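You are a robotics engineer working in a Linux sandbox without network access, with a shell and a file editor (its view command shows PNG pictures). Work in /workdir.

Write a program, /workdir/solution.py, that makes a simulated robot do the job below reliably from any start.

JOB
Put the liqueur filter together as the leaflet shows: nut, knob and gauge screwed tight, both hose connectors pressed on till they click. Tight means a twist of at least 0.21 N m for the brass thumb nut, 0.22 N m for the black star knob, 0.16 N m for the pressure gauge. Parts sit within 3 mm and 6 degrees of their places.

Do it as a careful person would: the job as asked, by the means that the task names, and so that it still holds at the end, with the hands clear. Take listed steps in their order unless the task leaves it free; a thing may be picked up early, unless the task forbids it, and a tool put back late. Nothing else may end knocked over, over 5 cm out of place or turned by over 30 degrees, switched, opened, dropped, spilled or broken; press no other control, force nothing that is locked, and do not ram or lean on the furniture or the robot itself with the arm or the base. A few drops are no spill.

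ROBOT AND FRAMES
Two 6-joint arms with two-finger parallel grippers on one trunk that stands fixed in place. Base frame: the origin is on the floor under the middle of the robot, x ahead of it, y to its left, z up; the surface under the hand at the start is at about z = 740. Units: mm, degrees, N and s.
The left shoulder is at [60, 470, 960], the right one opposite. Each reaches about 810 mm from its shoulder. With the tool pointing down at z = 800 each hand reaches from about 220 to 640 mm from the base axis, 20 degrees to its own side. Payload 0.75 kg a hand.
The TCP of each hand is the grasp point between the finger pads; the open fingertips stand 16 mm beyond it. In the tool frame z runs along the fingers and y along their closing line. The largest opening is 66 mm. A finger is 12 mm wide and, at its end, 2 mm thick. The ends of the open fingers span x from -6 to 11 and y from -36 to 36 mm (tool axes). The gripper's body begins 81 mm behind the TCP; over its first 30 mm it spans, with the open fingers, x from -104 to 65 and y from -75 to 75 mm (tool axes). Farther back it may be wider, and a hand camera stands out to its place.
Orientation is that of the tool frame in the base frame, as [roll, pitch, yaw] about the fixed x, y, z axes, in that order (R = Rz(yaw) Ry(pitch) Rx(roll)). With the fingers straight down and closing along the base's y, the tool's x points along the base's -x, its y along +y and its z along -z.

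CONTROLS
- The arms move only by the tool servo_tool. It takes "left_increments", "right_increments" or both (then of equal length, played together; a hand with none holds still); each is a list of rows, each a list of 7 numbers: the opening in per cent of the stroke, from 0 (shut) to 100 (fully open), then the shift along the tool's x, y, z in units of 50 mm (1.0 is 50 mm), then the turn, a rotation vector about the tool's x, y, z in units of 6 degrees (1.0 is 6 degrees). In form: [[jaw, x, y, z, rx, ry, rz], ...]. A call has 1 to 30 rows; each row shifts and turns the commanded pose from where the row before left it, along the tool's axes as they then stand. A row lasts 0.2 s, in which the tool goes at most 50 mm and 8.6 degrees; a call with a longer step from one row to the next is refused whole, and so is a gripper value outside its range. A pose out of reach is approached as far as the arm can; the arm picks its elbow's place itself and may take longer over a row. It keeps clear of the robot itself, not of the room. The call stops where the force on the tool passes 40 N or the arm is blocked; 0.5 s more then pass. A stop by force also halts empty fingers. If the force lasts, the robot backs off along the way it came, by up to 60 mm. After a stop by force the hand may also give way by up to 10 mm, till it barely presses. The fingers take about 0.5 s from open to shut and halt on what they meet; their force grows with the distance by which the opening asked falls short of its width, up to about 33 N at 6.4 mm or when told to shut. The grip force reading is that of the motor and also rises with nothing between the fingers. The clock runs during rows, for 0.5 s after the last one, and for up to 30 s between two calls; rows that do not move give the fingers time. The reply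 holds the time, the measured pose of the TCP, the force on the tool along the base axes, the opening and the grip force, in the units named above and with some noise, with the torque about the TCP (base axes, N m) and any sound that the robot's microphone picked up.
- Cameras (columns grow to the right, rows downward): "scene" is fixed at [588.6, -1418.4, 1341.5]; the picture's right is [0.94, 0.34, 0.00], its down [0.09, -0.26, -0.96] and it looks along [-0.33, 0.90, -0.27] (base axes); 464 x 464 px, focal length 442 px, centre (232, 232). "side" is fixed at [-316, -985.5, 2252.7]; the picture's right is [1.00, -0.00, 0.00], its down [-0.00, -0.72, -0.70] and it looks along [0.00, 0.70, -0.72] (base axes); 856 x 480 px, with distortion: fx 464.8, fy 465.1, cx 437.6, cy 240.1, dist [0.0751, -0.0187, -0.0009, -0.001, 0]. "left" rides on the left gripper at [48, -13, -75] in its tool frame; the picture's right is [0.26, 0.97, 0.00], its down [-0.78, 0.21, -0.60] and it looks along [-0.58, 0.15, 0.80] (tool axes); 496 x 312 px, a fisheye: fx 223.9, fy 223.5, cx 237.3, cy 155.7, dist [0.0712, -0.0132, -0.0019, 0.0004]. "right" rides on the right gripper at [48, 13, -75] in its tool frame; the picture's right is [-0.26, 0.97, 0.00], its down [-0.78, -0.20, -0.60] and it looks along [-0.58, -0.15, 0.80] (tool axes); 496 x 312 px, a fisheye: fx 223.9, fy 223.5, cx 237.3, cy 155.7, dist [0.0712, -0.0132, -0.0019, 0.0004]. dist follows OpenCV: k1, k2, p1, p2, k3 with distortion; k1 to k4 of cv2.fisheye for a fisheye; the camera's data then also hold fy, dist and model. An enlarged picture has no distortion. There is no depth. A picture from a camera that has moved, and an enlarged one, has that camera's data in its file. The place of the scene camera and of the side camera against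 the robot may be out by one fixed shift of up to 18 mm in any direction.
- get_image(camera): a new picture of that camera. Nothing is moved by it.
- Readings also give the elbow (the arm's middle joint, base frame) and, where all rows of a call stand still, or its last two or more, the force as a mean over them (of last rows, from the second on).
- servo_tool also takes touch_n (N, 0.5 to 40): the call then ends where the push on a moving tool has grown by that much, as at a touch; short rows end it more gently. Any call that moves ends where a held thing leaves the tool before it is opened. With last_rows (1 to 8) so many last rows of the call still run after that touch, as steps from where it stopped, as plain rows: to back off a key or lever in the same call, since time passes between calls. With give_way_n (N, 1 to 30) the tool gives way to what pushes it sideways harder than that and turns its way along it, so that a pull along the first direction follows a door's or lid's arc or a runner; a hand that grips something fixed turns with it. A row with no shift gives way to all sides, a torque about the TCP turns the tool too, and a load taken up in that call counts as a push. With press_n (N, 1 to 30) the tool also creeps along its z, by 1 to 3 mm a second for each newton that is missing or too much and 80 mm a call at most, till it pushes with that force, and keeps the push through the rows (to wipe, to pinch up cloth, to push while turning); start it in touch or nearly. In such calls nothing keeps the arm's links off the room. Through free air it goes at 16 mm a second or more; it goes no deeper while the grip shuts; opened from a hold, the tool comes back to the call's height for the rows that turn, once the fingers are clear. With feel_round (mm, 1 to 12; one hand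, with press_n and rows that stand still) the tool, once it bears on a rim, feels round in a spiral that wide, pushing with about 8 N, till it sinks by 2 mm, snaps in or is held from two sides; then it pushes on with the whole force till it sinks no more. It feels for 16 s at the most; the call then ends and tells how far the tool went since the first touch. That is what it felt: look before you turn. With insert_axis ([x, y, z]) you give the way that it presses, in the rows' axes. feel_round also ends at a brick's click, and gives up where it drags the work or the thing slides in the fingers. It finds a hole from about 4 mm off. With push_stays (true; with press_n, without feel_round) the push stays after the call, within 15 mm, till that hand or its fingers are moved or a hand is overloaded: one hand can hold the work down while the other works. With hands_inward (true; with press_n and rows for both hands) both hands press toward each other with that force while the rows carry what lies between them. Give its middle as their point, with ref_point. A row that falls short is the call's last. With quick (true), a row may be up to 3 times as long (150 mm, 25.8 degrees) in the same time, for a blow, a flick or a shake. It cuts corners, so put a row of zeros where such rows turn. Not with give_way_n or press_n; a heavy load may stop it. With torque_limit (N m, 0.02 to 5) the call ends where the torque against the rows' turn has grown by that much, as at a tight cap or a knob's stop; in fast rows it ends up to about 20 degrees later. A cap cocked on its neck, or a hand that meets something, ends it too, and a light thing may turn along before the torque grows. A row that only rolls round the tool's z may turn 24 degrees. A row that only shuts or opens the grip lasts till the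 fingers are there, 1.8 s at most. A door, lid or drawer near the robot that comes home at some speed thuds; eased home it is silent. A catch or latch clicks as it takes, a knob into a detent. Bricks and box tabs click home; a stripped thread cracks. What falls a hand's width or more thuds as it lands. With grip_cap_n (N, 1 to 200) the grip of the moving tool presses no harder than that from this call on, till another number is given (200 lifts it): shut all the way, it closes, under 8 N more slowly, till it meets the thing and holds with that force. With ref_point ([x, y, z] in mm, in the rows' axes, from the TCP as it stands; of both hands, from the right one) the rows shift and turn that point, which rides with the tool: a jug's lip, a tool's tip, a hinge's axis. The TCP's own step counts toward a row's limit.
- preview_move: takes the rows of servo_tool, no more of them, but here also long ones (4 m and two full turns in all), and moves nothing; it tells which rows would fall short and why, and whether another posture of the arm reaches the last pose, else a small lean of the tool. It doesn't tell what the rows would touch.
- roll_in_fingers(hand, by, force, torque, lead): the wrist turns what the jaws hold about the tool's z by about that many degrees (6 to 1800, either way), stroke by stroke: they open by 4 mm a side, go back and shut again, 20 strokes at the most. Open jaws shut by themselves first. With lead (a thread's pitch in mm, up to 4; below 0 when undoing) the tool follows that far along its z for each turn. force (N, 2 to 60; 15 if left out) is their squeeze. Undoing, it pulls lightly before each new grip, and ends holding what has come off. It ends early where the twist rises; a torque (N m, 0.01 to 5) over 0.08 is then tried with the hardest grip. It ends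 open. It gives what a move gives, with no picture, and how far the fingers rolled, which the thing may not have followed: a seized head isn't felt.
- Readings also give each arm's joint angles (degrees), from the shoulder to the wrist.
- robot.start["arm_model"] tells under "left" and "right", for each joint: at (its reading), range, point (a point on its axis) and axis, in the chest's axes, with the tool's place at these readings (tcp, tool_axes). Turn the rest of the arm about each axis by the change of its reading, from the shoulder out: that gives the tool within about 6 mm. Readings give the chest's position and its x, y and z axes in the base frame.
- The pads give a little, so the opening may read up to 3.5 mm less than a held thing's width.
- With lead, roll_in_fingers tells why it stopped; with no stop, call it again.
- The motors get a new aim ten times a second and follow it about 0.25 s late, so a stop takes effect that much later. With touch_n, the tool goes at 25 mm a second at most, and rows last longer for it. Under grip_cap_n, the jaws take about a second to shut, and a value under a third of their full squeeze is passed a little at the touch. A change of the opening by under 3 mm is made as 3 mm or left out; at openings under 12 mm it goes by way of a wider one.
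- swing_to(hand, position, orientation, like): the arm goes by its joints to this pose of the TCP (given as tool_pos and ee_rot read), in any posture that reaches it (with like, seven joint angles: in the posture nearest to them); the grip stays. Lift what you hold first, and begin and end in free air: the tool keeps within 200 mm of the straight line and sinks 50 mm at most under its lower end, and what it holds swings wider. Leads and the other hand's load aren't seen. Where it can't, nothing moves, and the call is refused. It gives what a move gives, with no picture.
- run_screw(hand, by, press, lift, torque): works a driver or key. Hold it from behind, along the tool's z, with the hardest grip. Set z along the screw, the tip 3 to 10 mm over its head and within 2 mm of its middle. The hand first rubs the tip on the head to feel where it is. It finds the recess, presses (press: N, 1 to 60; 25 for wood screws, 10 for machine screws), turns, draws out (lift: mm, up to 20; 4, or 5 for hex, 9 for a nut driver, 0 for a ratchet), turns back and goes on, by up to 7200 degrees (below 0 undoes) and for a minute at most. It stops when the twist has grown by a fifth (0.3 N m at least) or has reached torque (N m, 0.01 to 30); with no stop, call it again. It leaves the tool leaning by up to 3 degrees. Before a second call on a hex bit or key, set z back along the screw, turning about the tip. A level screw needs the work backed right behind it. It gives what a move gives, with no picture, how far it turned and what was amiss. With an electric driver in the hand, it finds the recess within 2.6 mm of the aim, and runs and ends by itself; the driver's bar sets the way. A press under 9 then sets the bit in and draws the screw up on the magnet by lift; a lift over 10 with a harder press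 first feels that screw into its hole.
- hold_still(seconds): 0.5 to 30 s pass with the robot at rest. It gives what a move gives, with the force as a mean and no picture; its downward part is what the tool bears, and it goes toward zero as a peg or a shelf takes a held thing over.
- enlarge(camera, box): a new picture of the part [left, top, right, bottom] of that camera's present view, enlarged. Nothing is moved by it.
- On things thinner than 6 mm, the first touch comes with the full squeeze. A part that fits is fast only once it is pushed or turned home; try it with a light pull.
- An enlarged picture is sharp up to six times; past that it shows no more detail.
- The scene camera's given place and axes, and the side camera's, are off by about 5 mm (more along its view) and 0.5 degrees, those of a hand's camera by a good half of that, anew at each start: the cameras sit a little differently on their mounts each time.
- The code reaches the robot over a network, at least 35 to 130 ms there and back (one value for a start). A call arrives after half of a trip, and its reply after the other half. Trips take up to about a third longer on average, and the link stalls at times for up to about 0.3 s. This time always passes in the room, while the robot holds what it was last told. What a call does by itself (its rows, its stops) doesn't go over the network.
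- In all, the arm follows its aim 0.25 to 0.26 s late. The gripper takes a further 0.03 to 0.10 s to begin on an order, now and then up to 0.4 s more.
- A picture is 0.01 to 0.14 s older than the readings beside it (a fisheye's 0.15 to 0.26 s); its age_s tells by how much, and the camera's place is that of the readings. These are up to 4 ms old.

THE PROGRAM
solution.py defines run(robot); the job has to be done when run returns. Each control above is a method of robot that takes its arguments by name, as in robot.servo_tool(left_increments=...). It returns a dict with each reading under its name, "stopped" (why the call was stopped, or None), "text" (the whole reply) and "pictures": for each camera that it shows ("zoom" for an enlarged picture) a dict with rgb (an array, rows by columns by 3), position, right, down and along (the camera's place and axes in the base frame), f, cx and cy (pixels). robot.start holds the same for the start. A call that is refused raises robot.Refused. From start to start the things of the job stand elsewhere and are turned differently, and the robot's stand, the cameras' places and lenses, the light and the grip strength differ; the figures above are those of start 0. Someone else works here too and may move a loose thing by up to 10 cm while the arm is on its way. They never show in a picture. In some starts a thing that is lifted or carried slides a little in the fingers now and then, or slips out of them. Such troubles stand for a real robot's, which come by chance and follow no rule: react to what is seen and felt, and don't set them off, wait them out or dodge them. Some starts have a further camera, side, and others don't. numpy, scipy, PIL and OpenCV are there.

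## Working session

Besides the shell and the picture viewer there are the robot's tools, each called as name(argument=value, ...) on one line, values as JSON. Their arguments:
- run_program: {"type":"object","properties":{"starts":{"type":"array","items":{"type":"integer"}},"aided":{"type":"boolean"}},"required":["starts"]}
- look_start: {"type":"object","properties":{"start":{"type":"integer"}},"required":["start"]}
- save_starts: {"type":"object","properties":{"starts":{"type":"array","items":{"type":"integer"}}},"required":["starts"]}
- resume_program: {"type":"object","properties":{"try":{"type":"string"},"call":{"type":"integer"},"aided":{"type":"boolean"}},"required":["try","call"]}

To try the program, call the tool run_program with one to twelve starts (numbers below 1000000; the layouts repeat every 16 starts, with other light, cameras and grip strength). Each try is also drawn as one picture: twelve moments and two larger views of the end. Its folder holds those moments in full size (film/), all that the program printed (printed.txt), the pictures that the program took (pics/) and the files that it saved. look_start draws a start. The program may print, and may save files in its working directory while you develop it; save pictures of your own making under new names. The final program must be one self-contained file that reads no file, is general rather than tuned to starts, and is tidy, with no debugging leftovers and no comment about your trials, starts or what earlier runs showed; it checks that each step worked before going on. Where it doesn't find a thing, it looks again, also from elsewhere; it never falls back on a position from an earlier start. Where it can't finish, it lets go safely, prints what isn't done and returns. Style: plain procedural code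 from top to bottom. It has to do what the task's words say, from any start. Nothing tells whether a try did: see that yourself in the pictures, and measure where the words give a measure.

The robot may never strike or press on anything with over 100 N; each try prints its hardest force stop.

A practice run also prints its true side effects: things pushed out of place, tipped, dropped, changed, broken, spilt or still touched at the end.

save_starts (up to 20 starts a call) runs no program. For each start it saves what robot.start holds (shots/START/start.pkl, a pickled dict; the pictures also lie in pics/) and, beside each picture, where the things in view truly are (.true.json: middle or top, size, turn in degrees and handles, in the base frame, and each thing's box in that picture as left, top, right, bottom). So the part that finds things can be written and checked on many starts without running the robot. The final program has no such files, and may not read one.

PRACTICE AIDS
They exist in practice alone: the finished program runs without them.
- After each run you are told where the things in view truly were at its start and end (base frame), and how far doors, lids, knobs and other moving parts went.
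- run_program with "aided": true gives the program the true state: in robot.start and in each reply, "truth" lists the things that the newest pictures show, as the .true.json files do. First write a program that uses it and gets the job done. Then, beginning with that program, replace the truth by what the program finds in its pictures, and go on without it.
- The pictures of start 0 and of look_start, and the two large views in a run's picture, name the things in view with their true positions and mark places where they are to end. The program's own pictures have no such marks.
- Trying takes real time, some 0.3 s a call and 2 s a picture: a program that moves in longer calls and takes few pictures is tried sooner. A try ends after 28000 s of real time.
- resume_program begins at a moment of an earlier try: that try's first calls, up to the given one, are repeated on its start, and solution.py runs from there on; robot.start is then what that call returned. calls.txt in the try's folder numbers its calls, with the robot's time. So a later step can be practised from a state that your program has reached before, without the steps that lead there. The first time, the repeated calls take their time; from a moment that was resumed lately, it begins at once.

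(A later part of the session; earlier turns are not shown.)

```bash
cd /workdir && wc -l dev/src/*.py solution.py
```

```text
   229 dev/src/s1_core.py
   141 dev/src/s2_motion.py
   223 dev/src/s3_vision.py
   201 dev/src/s4_base.py
    75 dev/src/s5_parts.py
   304 dev/src/s6_plan.py
   301 dev/src/s7_find.py
   253 dev/src/s8_carry.py
   359 dev/src/s9_fit.py
  2102 solution.py
  4188 total
```

```bash
cd /workdir && cat dev/src/s1_core.py
```

```text
"""Puts the liqueur filter together: ring, discs and pads, nut, bell, knob, gauge, hose connectors."""
from types import SimpleNamespace as Bag

import cv2
import numpy as np
from scipy.spatial.transform import Rotation

HANDS = ("left", "right")
UP = np.array([0.0, 0.0, 1.0])
STROKE = 66.0
UPPER_ARM, ELBOW_BEND, FOREARM, HAND_LENGTH = 305.94, 11.31, 300.0, 199.8
JOINT_LOW = np.array([-170.0, -100.0, 23.0, -135.0, 14.0, -170.0])
JOINT_HIGH = np.array([170.0, 67.0, 170.0, 135.0, 122.0, 170.0])
FRICTION = np.array([0.27, 0.65, 0.38, 0.12, 0.1, 0.3])
STIFFNESS = np.array([2.0, 4.3, 3.8, 0.8, 1.45, 0.3])

# Sections (x from, x to, y from, y to, z) through a finger, y counted outward from its pad.
FINGER = [[(-3.5, 7.5, 0, 2, 16), (-27, 30, 0, 20, -47)], [(-27, 30, 0, 20, -47), (-20, 22, 0, 22, -81)]]

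TABLE = 740.0
PLATE, BOSS, SHOULDER, ROD_TOP = 24.0, 32.0, 117.0, 158.0
NIPPLE = {"red": (-66.0, -28.0), "blue": (66.0, -28.0)}
STUD = (65.9, 31.9)
BASE_PLACES = [(430, 0), (430, 130), (430, -130)]
STEEL = np.array([0.99, 0.99, 1.02])

S = Bag()


class Trouble(Exception):
    """A step did not work."""


# ---------------------------------------------------------------- geometry

def length(v):
    return np.linalg.norm(v, axis=-1)


def unit(v):
    v = np.asarray(v, float)
    return v / (length(v)[..., None] + 1e-12)


def from_rotvec(degrees):
    return cv2.Rodrigues(np.radians(np.asarray(degrees, float)))[0]


def to_rotvec(R):
    return Rotation.from_matrix(R).as_rotvec(degrees=True)


def plane_turn(degrees, i, j):
    c, s = np.cos(np.radians(degrees)), np.sin(np.radians(degrees))
    R = np.zeros(np.shape(c) + (3, 3))
    R[..., i, i], R[..., j, j], R[..., i, j], R[..., j, i], R[..., 3 - i - j, 3 - i - j] = c, c, -s, s, 1
    return R


def about_y(degrees):
    return plane_turn(degrees, 2, 0)


def about_z(degrees):
    return plane_turn(degrees, 0, 1)


def angle(a, b):
    return np.degrees(np.arctan2(length(np.cross(a, b)), np.dot(a, b)))


def bearing(v):
    return np.degrees(np.arctan2(v[..., 1], v[..., 0]))


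def tilt_of(T):
    return np.degrees(np.arccos(np.clip(T[..., 2, 2], -1, 1)))


def wrap(degrees):
    return (degrees + 180.0) % 360.0 - 180.0


def swing(a, b):
    """The shortest rotation that takes direction a to direction b."""
    axis = np.cross(a, b)
    if length(axis) < 1e-9:
        axis = np.cross(a, [0.3, 0.5, 0.8])
    return from_rotvec(unit(axis) * angle(a, b))


def pose(R, p):
    T = np.zeros(np.broadcast_shapes(np.shape(R)[:-2], np.shape(p)[:-1]) + (4, 4))
    T[..., :3, :3], T[..., :3, 3], T[..., 3, 3] = R, p, 1
    return T


def upright(p):
    return pose(np.eye(3), p)


def inverse(T):
    R = T[..., :3, :3].swapaxes(-1, -2)
    return pose(R, -(R @ T[..., :3, 3:])[..., 0])


def carry(T, points):
    points = np.asarray(points, float)
    return points @ T[..., :3, :3].swapaxes(-1, -2) + (T[..., None, :3, 3] if T.ndim > 2 and points.ndim > 1 else T[..., :3, 3])


def shifted(T, by):
    return pose(T[..., :3, :3], T[..., :3, 3] + by)


def backed(T, by):
    """A tool pose drawn back along the fingers."""
    return shifted(T, -by * T[..., :3, 2])


def turned(T, R, centre):
    return pose(R @ T[:3, :3], centre + R @ (T[:3, 3] - centre))


def between(A, B, share):
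    R = A[:3, :3] @ from_rotvec(share * to_rotvec(A[:3, :3].T @ B[:3, :3]))
    return pose(R, A[:3, 3] + share * (B[:3, 3] - A[:3, 3]))


def gap(A, B):
    """Distance and angle between two poses."""
    return length(A[:3, 3] - B[:3, 3]), np.degrees(np.arccos(np.clip(((A[:3, :3] * B[:3, :3]).sum() - 1) / 2, -1, 1)))


def pointing(heading, lean):
    """Tool axes with the camera behind the fingers, which lean towards the heading."""
    return about_z(heading) @ about_y(180.0 - lean)


def circle(radius, z, count):
    a = np.linspace(0, 2 * np.pi, int(count), endpoint=False)
    return np.c_[radius * np.cos(a), radius * np.sin(a), 0 * a + z]


# ---------------------------------------------------------------- the arms

def forward(arm, q):
    R = about_z(-arm.side * q[..., 0]) @ about_y(q[..., 1])
    p = arm.shoulder + R @ [60.0, 0.0, 300.0]
    R = R @ about_y(q[..., 2])
    p = p + FOREARM * R[..., 2]
    R = R @ about_z(-arm.side * q[..., 3]) @ about_y(q[..., 4]) @ about_z(-arm.side * q[..., 5])
    return pose(R, p + HAND_LENGTH * R[..., 2])


def backward(arm, T):
    """Joint angles for a tool pose; a wrist out of reach gives an elbow angle below its limit."""
    d = T[..., :3, 3] - HAND_LENGTH * T[..., :3, 2] - arm.shoulder
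    far = length(d)
    slope = np.degrees(np.arctan2(length(d[..., :2]), d[..., 2]))
    upper, fore = (np.degrees(np.arccos(np.clip((a * a + far * far - b * b) / (2 * a * far), -1, 1)))
                   for a, b in ((UPPER_ARM, FOREARM), (FOREARM, UPPER_ARM)))
    q2 = slope - upper - ELBOW_BEND
    q3 = slope + fore - q2 - np.maximum(0.0, far - UPPER_ARM - FOREARM)
    M = (about_z(bearing(d)) @ about_y(slope + fore)).swapaxes(-1, -2) @ T[..., :3, :3]
    return np.stack([-arm.side * bearing(d), q2, q3, -arm.side * bearing(M[..., 2]),
                     np.degrees(np.arccos(np.clip(M[..., 2, 2], -1, 1))), -arm.side * bearing(M[..., 2, :] * [-1, 1, 0])], -1)


def joints_for(arm, T):
    """What the joints read when the tool truly is at T."""
    q = backward(arm, T) - arm.fix[:6]
    q[..., 5] = wrap(q[..., 5])
    return q


def slack(q):
    """Degrees left to the nearest joint limit."""
    return np.minimum(q - JOINT_LOW, JOINT_HIGH - q).min(-1)


def strain(q):
    """How awkward a posture is: without end beyond the joints' limits."""
    near = np.stack([(42 - q[..., 2]) / 12, (30 - q[..., 4]) / 10, (q[..., 4] - 108) / 10, (abs(q[..., 3]) - 30) / 70,
                     (abs(q[..., 5]) - 60) / 150, (abs(q[..., 5]) - 155) / 10], -1)
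    return np.where(slack(q) > 0, (np.maximum(near, 0) ** 2).sum(-1), np.inf)


def read_pose(reply, name):
    return pose(Rotation.from_euler("xyz", reply[name + "_ee_rot"], degrees=True).as_matrix(), reply[name + "_tool_pos"])


def take_readings(reply):
    S.reply = reply
    S.clicks += any(sound in str(reply.get("heard")) for sound in ("snap", "click"))
    for arm in S.arms:
        arm.read = read_pose(reply, arm.name)
        arm.q = backward(arm, arm.read)
        arm.width = reply[arm.name + "_width"]
        arm.force = np.array(reply.get(arm.name + "_mean force") or reply[arm.name + "_force"])
        arm.torque = np.array(reply[arm.name + "_wrist_torque"])


def other(arm):
    return S.arms[arm is S.arms[0]]


def tool(arm):
    return forward(arm, arm.q + arm.fix[:6])


def camera_pose(picture):
    u, _, vt = np.linalg.svd(np.array([picture["right"], picture["down"], picture["along"]]).T)
    return pose(u @ vt, picture["position"])


def begin(robot):
    S.robot, S.arms, S.stack, S.bell_on, S.base, S.boards, S.parts = robot, [], 0.0, False, None, [], list_parts()
    S.back, S.clicks, S.busy = np.full(GRID.shape[1], 610.0), 0, None
    for name, side in zip(HANDS, (1, -1)):
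        shoulder = np.add(robot.start["chest position"], robot.start["arm_model"][name]["point"][1])
        S.arms.append(Bag(name=name, side=side, shoulder=shoulder, fix=np.zeros(12), seat=np.zeros(3), seat_doubt=3.0,
                          jaw=STROKE, held=None, clamp=0.0, bias=np.zeros(6), friction=FRICTION, tint=np.ones(3, np.float32)))
    take_readings(robot.start)
    for arm in S.arms:
        arm.aim = arm.read.copy()
        arm.mount = inverse(arm.read) @ camera_pose(robot.start["pictures"][arm.name])
        arm.lens = lens_of(robot.start["pictures"][arm.name])
        arm.open_view = develop(arm, robot.start["pictures"][arm.name])
```

```bash
cd /workdir && cat dev/src/s2_motion.py dev/src/s8_carry.py
```

```text
# ---------------------------------------------------------------- moving

def forget_lead(arm):
    arm.aim, arm.bias = arm.read.copy(), np.zeros(6)


def lead_of(arm):
    """By how much each joint's aim is ahead of the joint."""
    return wrap(backward(arm, arm.aim) - arm.q)


def send(arm, aims, **options):
    """Plays aims (poses as the motors read them), one to a row. Tells why it stopped early, if it did."""
    for first in range(0, len(aims), 30):
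        rows = []
        for T in aims[first:first + 30]:
            step = inverse(arm.aim) @ T
            rows.append([float(v) for v in (100 * arm.jaw / STROKE, *(step[:3, 3] / 50), *(to_rotvec(step[:3, :3]) / 6))])
            arm.aim = T
        take_readings(S.robot.servo_tool(**{arm.name + "_increments": rows}, **options))
        if S.reply["stopped"]:
            forget_lead(arm)
        if arm.held and (arm.width < 0.6 * arm.clamp or "left the tool" in str(S.reply["stopped"])):
            arm.held.T, arm.held.near, arm.held = None, tool(arm)[:3, 3], None
            raise Trouble("it slipped out of the fingers")
        if S.reply["stopped"]:
            return S.reply["stopped"]
    return None


def in_rows(start, aims, pace):
    """Cuts a chain of aims into rows of at most pace millimetres, and a turn to match."""
    rows = []
    for T in aims:
        far, wide = gap(start, T)
        count = int(max(far / pace, wide / min(8.0, 1.5 + pace / 3))) + 1
        rows += [between(start, T, (k + 1) / count) for k in range(count)]
        start = T
    return rows


def follow(arm, joints, pace=40.0, rest=2, free=True, **options):
    """Goes through a chain of joint readings. Each joint is led by as much as its friction holds it back.

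    A move through free air also teaches how far the joints sag (bias) and, where they turn back, their friction."""
    start, last, before = arm.q, arm.q, lead_of(arm)
    drag = was = np.clip((before - arm.bias) / arm.friction, -1, 1)
    aims, run = [], np.zeros(6)
    for q in joints:
        run = np.where((q - last) * run < 0, 0, run) + q - last
        drag = np.clip(drag + (q - last) / 0.06, -1, 1)
        aims.append(forward(arm, q + arm.bias + arm.friction * drag))
        last = q
    stopped = send(arm, in_rows(arm.aim, aims, pace) + aims[-1:] * rest, **options)
    if free and stopped:
        raise Trouble("the arm was stopped on its way")
    if free:
        lead, way = lead_of(arm), np.sign(run)
        slid = (abs(run) > 0.3) & ((abs(arm.q - start) > 0.15) | (abs(run) > 3))
        turned_back = (way * (arm.q - start) > 0.15) & (was * way < -0.9) & (abs(arm.q - start).max() < 8) & (np.arange(6) < 3)
        felt = np.clip(way * (lead - before) / 2, 0.3 * FRICTION, 1.5 * FRICTION)
        arm.friction = np.where(turned_back, (arm.friction + felt) / 2, arm.friction)
        drag = np.where(slid | turned_back, way, np.clip((lead - arm.bias) / arm.friction, -1, 1))
        arm.bias = np.clip(lead - arm.friction * drag, -4, 4)
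    return stopped


def straight(arm, start, goal, pace):
    return [joints_for(arm, T) for T in in_rows(start, [goal], 0.9 * pace)]


def glide(arm, goal, pace=25.0, **options):
    """A straight move of the tool to a true pose."""
    joints = straight(arm, tool(arm), goal, pace)
    if min(min((q - JOINT_LOW).min(), (JOINT_HIGH - q).min()) for q in joints[len(joints) // 2:]) < -3:
        raise Trouble("a pose is out of reach")
    return follow(arm, joints, pace, **options)


def steer(arm, point, target, within, axis=UP, tries=4):
    """Brings a point of the hand onto the line through a target, by the two easy-going wrist joints alone."""
    across = np.eye(3) - 0.9 * np.outer(axis, axis)
    for _ in range(tries):
        q = arm.q + arm.fix[:6]
        here = carry(forward(arm, q), point)
        miss = np.cross(np.cross(axis, target - here), axis)
        if length(miss) < within:
            return
        J = across @ np.array([carry(forward(arm, q + 0.1 * np.eye(6)[j]), point) - here for j in (3, 4)]).T / 0.1
        aim = backward(arm, arm.aim)
        aim[3:5] += 0.85 * np.linalg.solve(J.T @ J + 0.2 * np.eye(2), J.T @ miss)
        send(arm, [forward(arm, aim)] * 2)


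def settle(arm, goal, within, high=2.0, axis=None):
    """Brings the fingertips to their goal: by the whole arm while far off, then across an axis by the wrist."""
    tips, axis = [0, 0, 10], goal[:3, 2] if axis is None else axis
    for _ in range(3):
        miss = carry(goal, tips) - carry(tool(arm), tips)
        if abs(miss @ axis) > high or length(np.cross(miss, axis)) > 3.0 or gap(goal, tool(arm))[1] > 1.8:
            follow(arm, [joints_for(arm, goal)])
    steer(arm, tips, carry(goal, tips), within, axis)


def as_read(arm, direction):
    """The direction in which the aim has to go for the tool truly to go the given way."""
    return unit(forward(arm, joints_for(arm, shifted(tool(arm), direction)))[:3, 3] - arm.read[:3, 3])


def creep(arm, by, pace=1.5, **options):
    """A short, plain shift of the aim, which disturbs the hand's line least."""
    way, count = as_read(arm, unit(by)) * length(by), int(length(by) / pace) + 1
    return send(arm, [shifted(arm.aim, way * (k + 1) / count) for k in range(count)], **options)


def bear(arm, down, share=0.75):
    """One step towards a plain downward push of that many newtons, without any shove or twist."""
    J = np.array([twist_between(arm.read, forward(arm, arm.q + 0.01 * joint)) / 0.01 for joint in np.eye(6)])
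    excess = np.r_[arm.torque, np.degrees(arm.force - down * UP) / 1000]
    aim = forward(arm, backward(arm, arm.aim) + share * np.clip(J @ excess / STIFFNESS, -5, 5))
    stopped = send(arm, in_rows(arm.aim, [aim], 5) + [aim] * 3)
    arm.bias = lead_of(arm)
    return stopped


def relax(arm):
    for _ in range(4):
        if length(arm.force) > 4 or length(arm.torque) > 0.2:
            bear(arm, 0.0, 0.9)


def feel_for_hole(arm):
    axis = [float(v) for v in arm.aim[:3, :3].T @ as_read(arm, -UP)]
    if not send(arm, [arm.aim] * 3, press_n=8, feel_round=5, insert_axis=axis):
        forget_lead(arm)
        relax(arm)


def set_jaw(arm, width, rows=3, **options):
    arm.jaw = float(np.clip(width, 0.0, STROKE))
    return send(arm, [arm.aim] * rows, **options)
# ---------------------------------------------------------------- taking and bringing a part

def body(part, T=None):
    return carry(part.T if T is None else T, surface(part.kind.bulk))


def move_base(T):
    S.base = base_pose(*T[:2, 3], bearing(T[:, 0]))
    for part in S.parts:
        if part.fitted:
            part.T = S.base @ upright(part.at)


def rise(arm, by, pace=25.0):
    """Straight up, or as far up as the arm gets."""
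    here = tool(arm)
    for share in (1, 0.75, 0.5, 0.25):
        if slack(joints_for(arm, shifted(here, share * by * UP))) > -2:
            return glide(arm, shifted(here, share * by * UP), pace)


def leave(arm):
    """Takes the open hand away by the freer way: upward, or back along the fingers."""
    here, room = tool(arm), surroundings()
    paths = [shifted(here, np.outer((12, 25, 45, LOOK), way)) for way in (-here[:3, 2], UP)]
    paths = [path[slack(joints_for(arm, path)) > -2] for path in paths]
    paths = [path for path in paths if len(path)]
    if paths:
        glide(arm, max(paths, key=lambda path: clearance(arm, room, path, arm.width, arm.width).min() + len(path))[-1], 20)


def lift_clear(arm, by):
    """Lifts the held part, right off the rod if it is on it."""
    local = carry(inverse(S.base), (tool(arm) @ arm.G)[:3, 3])
    rise(arm, max(by, ROD_TOP + 14 - local[2]) if length(local[:2]) < 30 else by, 15)


def look_round(part, near):
    """Looks for a part round about a place, from two sides. Tells whether it is there."""
    marks, pics = np.array([[near[0] + dx, near[1] + dy, TABLE] for dx in (-100, 0, 100) for dy in (-100, 0, 100)]), []
    for _ in range(2):
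        arm = look_down_on(marks, 230, S.arms, [pic.T[:3, 3] for pic in pics])
        if arm:
            pics.append(closeup(arm, marks, 25))
    cover_known(pics)
    return bool(pics) and adopt(part, search(pics, part, near))


def find_again(part, near):
    """Looks for a part where it was last seen, then all over the table, then closely at whatever is most like it."""
    part.T, part.near = None, near
    if near is None or not look_round(part, near):
        pics = overlook()
        cover_known(pics)
        found = search(pics, part, seeds=6)
        if not (adopt(part, found) or any(look_round(part, middle_of(part, seen.T)) for seen in found[:3])):
            raise Trouble("it was not found")


def look_closely(arm, part):
    """The part's pose as the hand sees it from close by, if it is still there."""
    def sharpened(starts):
        doubt = (0.5, 0.5, 3, 3, 3, 1.5)
        return polish([pic], part, fit_part([pic], part, best_rest([pic], part, starts).T, (1.5, 1, 0.7), doubt), doubt)

    pic = closeup(arm, body(part), 14)
    cover_known([pic], part)
    level = levelled(part, part.T[None])
    known = level if angle(part.T[:3, 2], level[0, :3, 2]) < (7 if part.kind is BELL else 4) else rested(part, part.T[None])
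    seen = sharpened(known)
    others = [rested(part, end_for_end(part, known[0])[None])] if abs(part.T[2, 2]) < 0.5 else []
    if seen.score < 0.6:
        others.append(poses_at([pic], part, middle_of(part), part.kind.bulk[-1][1] / 2))
    for starts in others:
        rival = sharpened(starts) if len(starts) else seen
        seen = rival if rival.merit > 1.2 * seen.merit else seen
    return seen.T if seen.merit > 0.18 or seen.merit > 0.1 and seen.score > 0.36 else None


def holding(arm, grip):
    return grip.width - 5.5 < arm.width < grip.width + 4.5 and arm.width > 1.2


def look_in_hand(arm):
    """Measures how the held part sits between the fingers."""
    part = arm.held
    pic = closeup(arm, body(part, tool(arm) @ arm.G), 10)
    pic.T, centre = eye(arm), np.array([2.0, 0, 12])
    starts = [shifted(turned(arm.G, about_y(tip), centre), [x, 0, z]) for tip, x, z in
              ((0, 0, 0), (0, 3, 0), (0, -3, 0), (0, 0, 4), (10, 0, 0), (-10, 0, 0), (22, 0, 0), (-22, 0, 0))]
    best, doubt = None, (4, 5, 4, 3, 2, 2) if part.kind is RING else (1, 5, 1, 3, 1, 1.5)
    for G in starts:
        seen = fit_part([pic], part, G, (3, 2, 1.5, 1, 0.7), doubt)
        if best is None or seen.merit > best.merit * 1.05:
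            best = seen
    best = polish([pic], part, best, doubt)
    if best.merit > 0.1:
        arm.G = best.T
    return best.merit > 0.1


def let_go(arm, up):
    arm.held = None
    set_jaw(arm, arm.width + 1.5 + LET_GO)
    rise(arm, up)


def nearest_turn(T, G, like, step=1.0):
    """The tool pose that holds a part at T and is most like a given one."""
    poses = around(T, G, np.arange(0, 360, step))
    return poses[(poses[:, :3, :3] * like[:3, :3]).sum((1, 2)).argmax()]


def close_in(part, grip, way):
    """Brings the open fingers round a part, looking twice on the way. Tells whether it still was where it had been."""
    arm, goal, before = grip.arm, way.T, part.T
    take_turn(arm)
    arm.jaw = way.opening
    travel(arm, backed(goal, LOOK), rest=3)
    for back in (18, 0):
        now = look_closely(arm, part)
        if now is None or length(middle_of(part, now) - middle_of(part, before)) > 9 or angle(now[:3, 2], before[:3, 2]) > 9:
            glide(arm, backed(goal, LOOK))
            part.T = now
            if now is None:
                find_again(part, middle_of(part, before))
            return False
        part.T = now
        goal = shifted(nearest_turn(now, grip.G, goal, 60 if part.kind is KNOB else 1), -1.3 * (part.kind in (RING, DISC)) * now[:3, 2])
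        glide(arm, backed(goal, back), 25 if back else 7, rest=3)
    settle(arm, goal, 1.0, high=1.2)
    return True


def take(part):
    """Picks a part up. Gives the plan for carrying it."""
    for _ in range(7):
        if part.T is None:
            find_again(part, part.near)
        plan = plan_carry(part)
        grip, arm = plan.grip, plan.grip.arm
        if not close_in(part, grip, plan.ways[0]):
            continue
        set_jaw(arm, 0, 4)
        if holding(arm, grip):
            arm.held, arm.clamp, arm.G = part, arm.width, inverse(tool(arm)) @ part.T
            arm.G[1, 3] = grip.G[1, 3]
            glide(arm, shifted(tool(arm), 12 * UP), 6, free=False)
            lift_clear(arm, 43)
            look_in_hand(arm)
            return plan
        set_jaw(arm, plan.ways[0].opening)
        glide(arm, backed(tool(arm), LOOK))
        part.shunned.append((arm.name, grip.lean))
    raise Trouble("it could not be picked up")


def viewpoint_near(arm, T):
    """A pose like T from which the base shows past the fingers and what they hold."""
    view = photo(arm)
    if arm.held:
        cover_part([view], arm.held, view.tool @ arm.G)
    shifts = np.vstack([circle(far, up, 1 + far / 8) for far in range(0, 200, 28) for up in (0, 30)])
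    poses, room = shifted(T, shifts), surroundings(arm.held)
    marks = carry(S.base, [[x, y, PLATE] for x in (-88, -60, 0, 60, 88) for y in (-55, -28, 55)])
    cost = 12 * np.maximum(0.75 - clear_view(arm, poses, marks, view), 0) + length(shifts) / 70 + strain(joints_for(arm, poses))
    cost += 20 * (clearance(arm, room, poses, arm.width, arm.width) < 10)
    if arm.held:
        cost += 20 * (load_clearance(room, arm.held.kind, poses @ arm.G) < 8)
    return poses[cost.argmin()]


def sight_base(arm):
    """The base's pose as the hand sees it from where it is, if it is still there."""
    pic = closeup(arm, carry(S.base, [[x, y, PLATE] for x in (-90, 90) for y in (-58, 58)]))
    for part in S.parts:
        if part.T is not None or part is arm.held:
            cover_part([pic], part, tool(arm) @ arm.G if part is arm.held else part.T)
    shape = base_shape(True, S.stack, S.bell_on)
    seen = fit([pic], shape, S.base, (5, 3, 2, 1.5, 1, 0.7), (0.3, 0.3, 1.5, 4, 4, 1.0))
    if seen.score < 0.3 or seen.count < 25:
        return None
    move_base(seen.T)
    return seen.T


def lower(arm, goal, touch, pace=4.0):
    """Goes down to a pose till something is felt. Tells how far short of it the hand stays."""
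    for _ in range(3):
        before = tool(arm)[2, 3]
        stopped = glide(arm, goal, pace, free=False, touch_n=touch)
        if not stopped or before - tool(arm)[2, 3] < 1.0:
            break
    return tool(arm)[2, 3] - goal[2, 3]


def put_down(arm, stop=None):
    """Puts the held part down: as planned if that can be done, else wherever there is room."""
    part, room = arm.held, surroundings(arm.held)
    grip = Bag(arm=arm, width=arm.clamp + 1.5)
    for stop in [stop] * (stop is not None) + [part.T] + sum(stops_for(part, room), []):
        way = way_to_put(shifted(stop, 3 * UP), 40, grip, arm.G, room, 1.5)
        if way:
            travel(arm, shifted(way.T, 40 * UP))
            glide(arm, shifted(way.T, 5 * UP), 12)
            settle(arm, shifted(way.T, 5 * UP), 1.5)
            lower(arm, shifted(way.T, -5 * UP), 7, 2)
            part.T = stop
            return let_go(arm, 45)
    raise Trouble("no way was found to put it down")


def hover(arm, grip):
    """Brings the held part over its place. Gives the tool's pose for each height of the part there, and the drop."""
    part = arm.held
    way = way_to_fit(part, grip, arm.G, surroundings(part), 1.5)
    if way is None:
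        return None
    x, y, z = part.place
    over = shifted(way.T, (part.hover - z - way.drop) * UP)
    travel(arm, viewpoint_near(arm, over), rest=3)
    base = sight_base(arm)
    if base is None:
        raise Trouble("the base is gone")
    travel(arm, over)
    look_in_hand(arm)
    level = nearest_turn(base @ upright([x, y, 0]), arm.G, way.T)
    return Bag(at=lambda height: shifted(level, height * base[:3, 2]), drop=way.drop, base=base)


def height(arm, site):
    """How high the held part is over the base's underside."""
    return carry(inverse(site.base), (tool(arm) @ arm.G)[:3, 3])[2]


def astray(arm, site, mouth=0.0):
    """How far the held part's hole, at that height in the part, is beside the line of its pin."""
    return length(carry(inverse(site.base) @ tool(arm) @ arm.G, mouth * UP)[:2] - arm.held.place[:2])


def line_up(arm, site, z, mouth=0.0, within=0.7):
    """Comes down to a height with the held part's hole on the line of its pin.

    A shoulder that turns back sticks for a while and throws the hand off, so the last steps only go down."""
    point = carry(arm.G, mouth * UP)
    for _ in range(2):
        if height(arm, site) > z + 13 or astray(arm, site, mouth) > 4 or gap(tool(arm), site.at(z))[1] > 1.8:
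            glide(arm, site.at(z + 8), 10)
    steer(arm, point, carry(site.at(z), point), 2.0, tries=2)
    for _ in range(5):
        if height(arm, site) > z + 1.2 and arm.force[2] < 10:
            creep(arm, -np.clip(height(arm, site) - z, 3, 6) * UP)
    steer(arm, point, carry(site.at(z), point), within)
```

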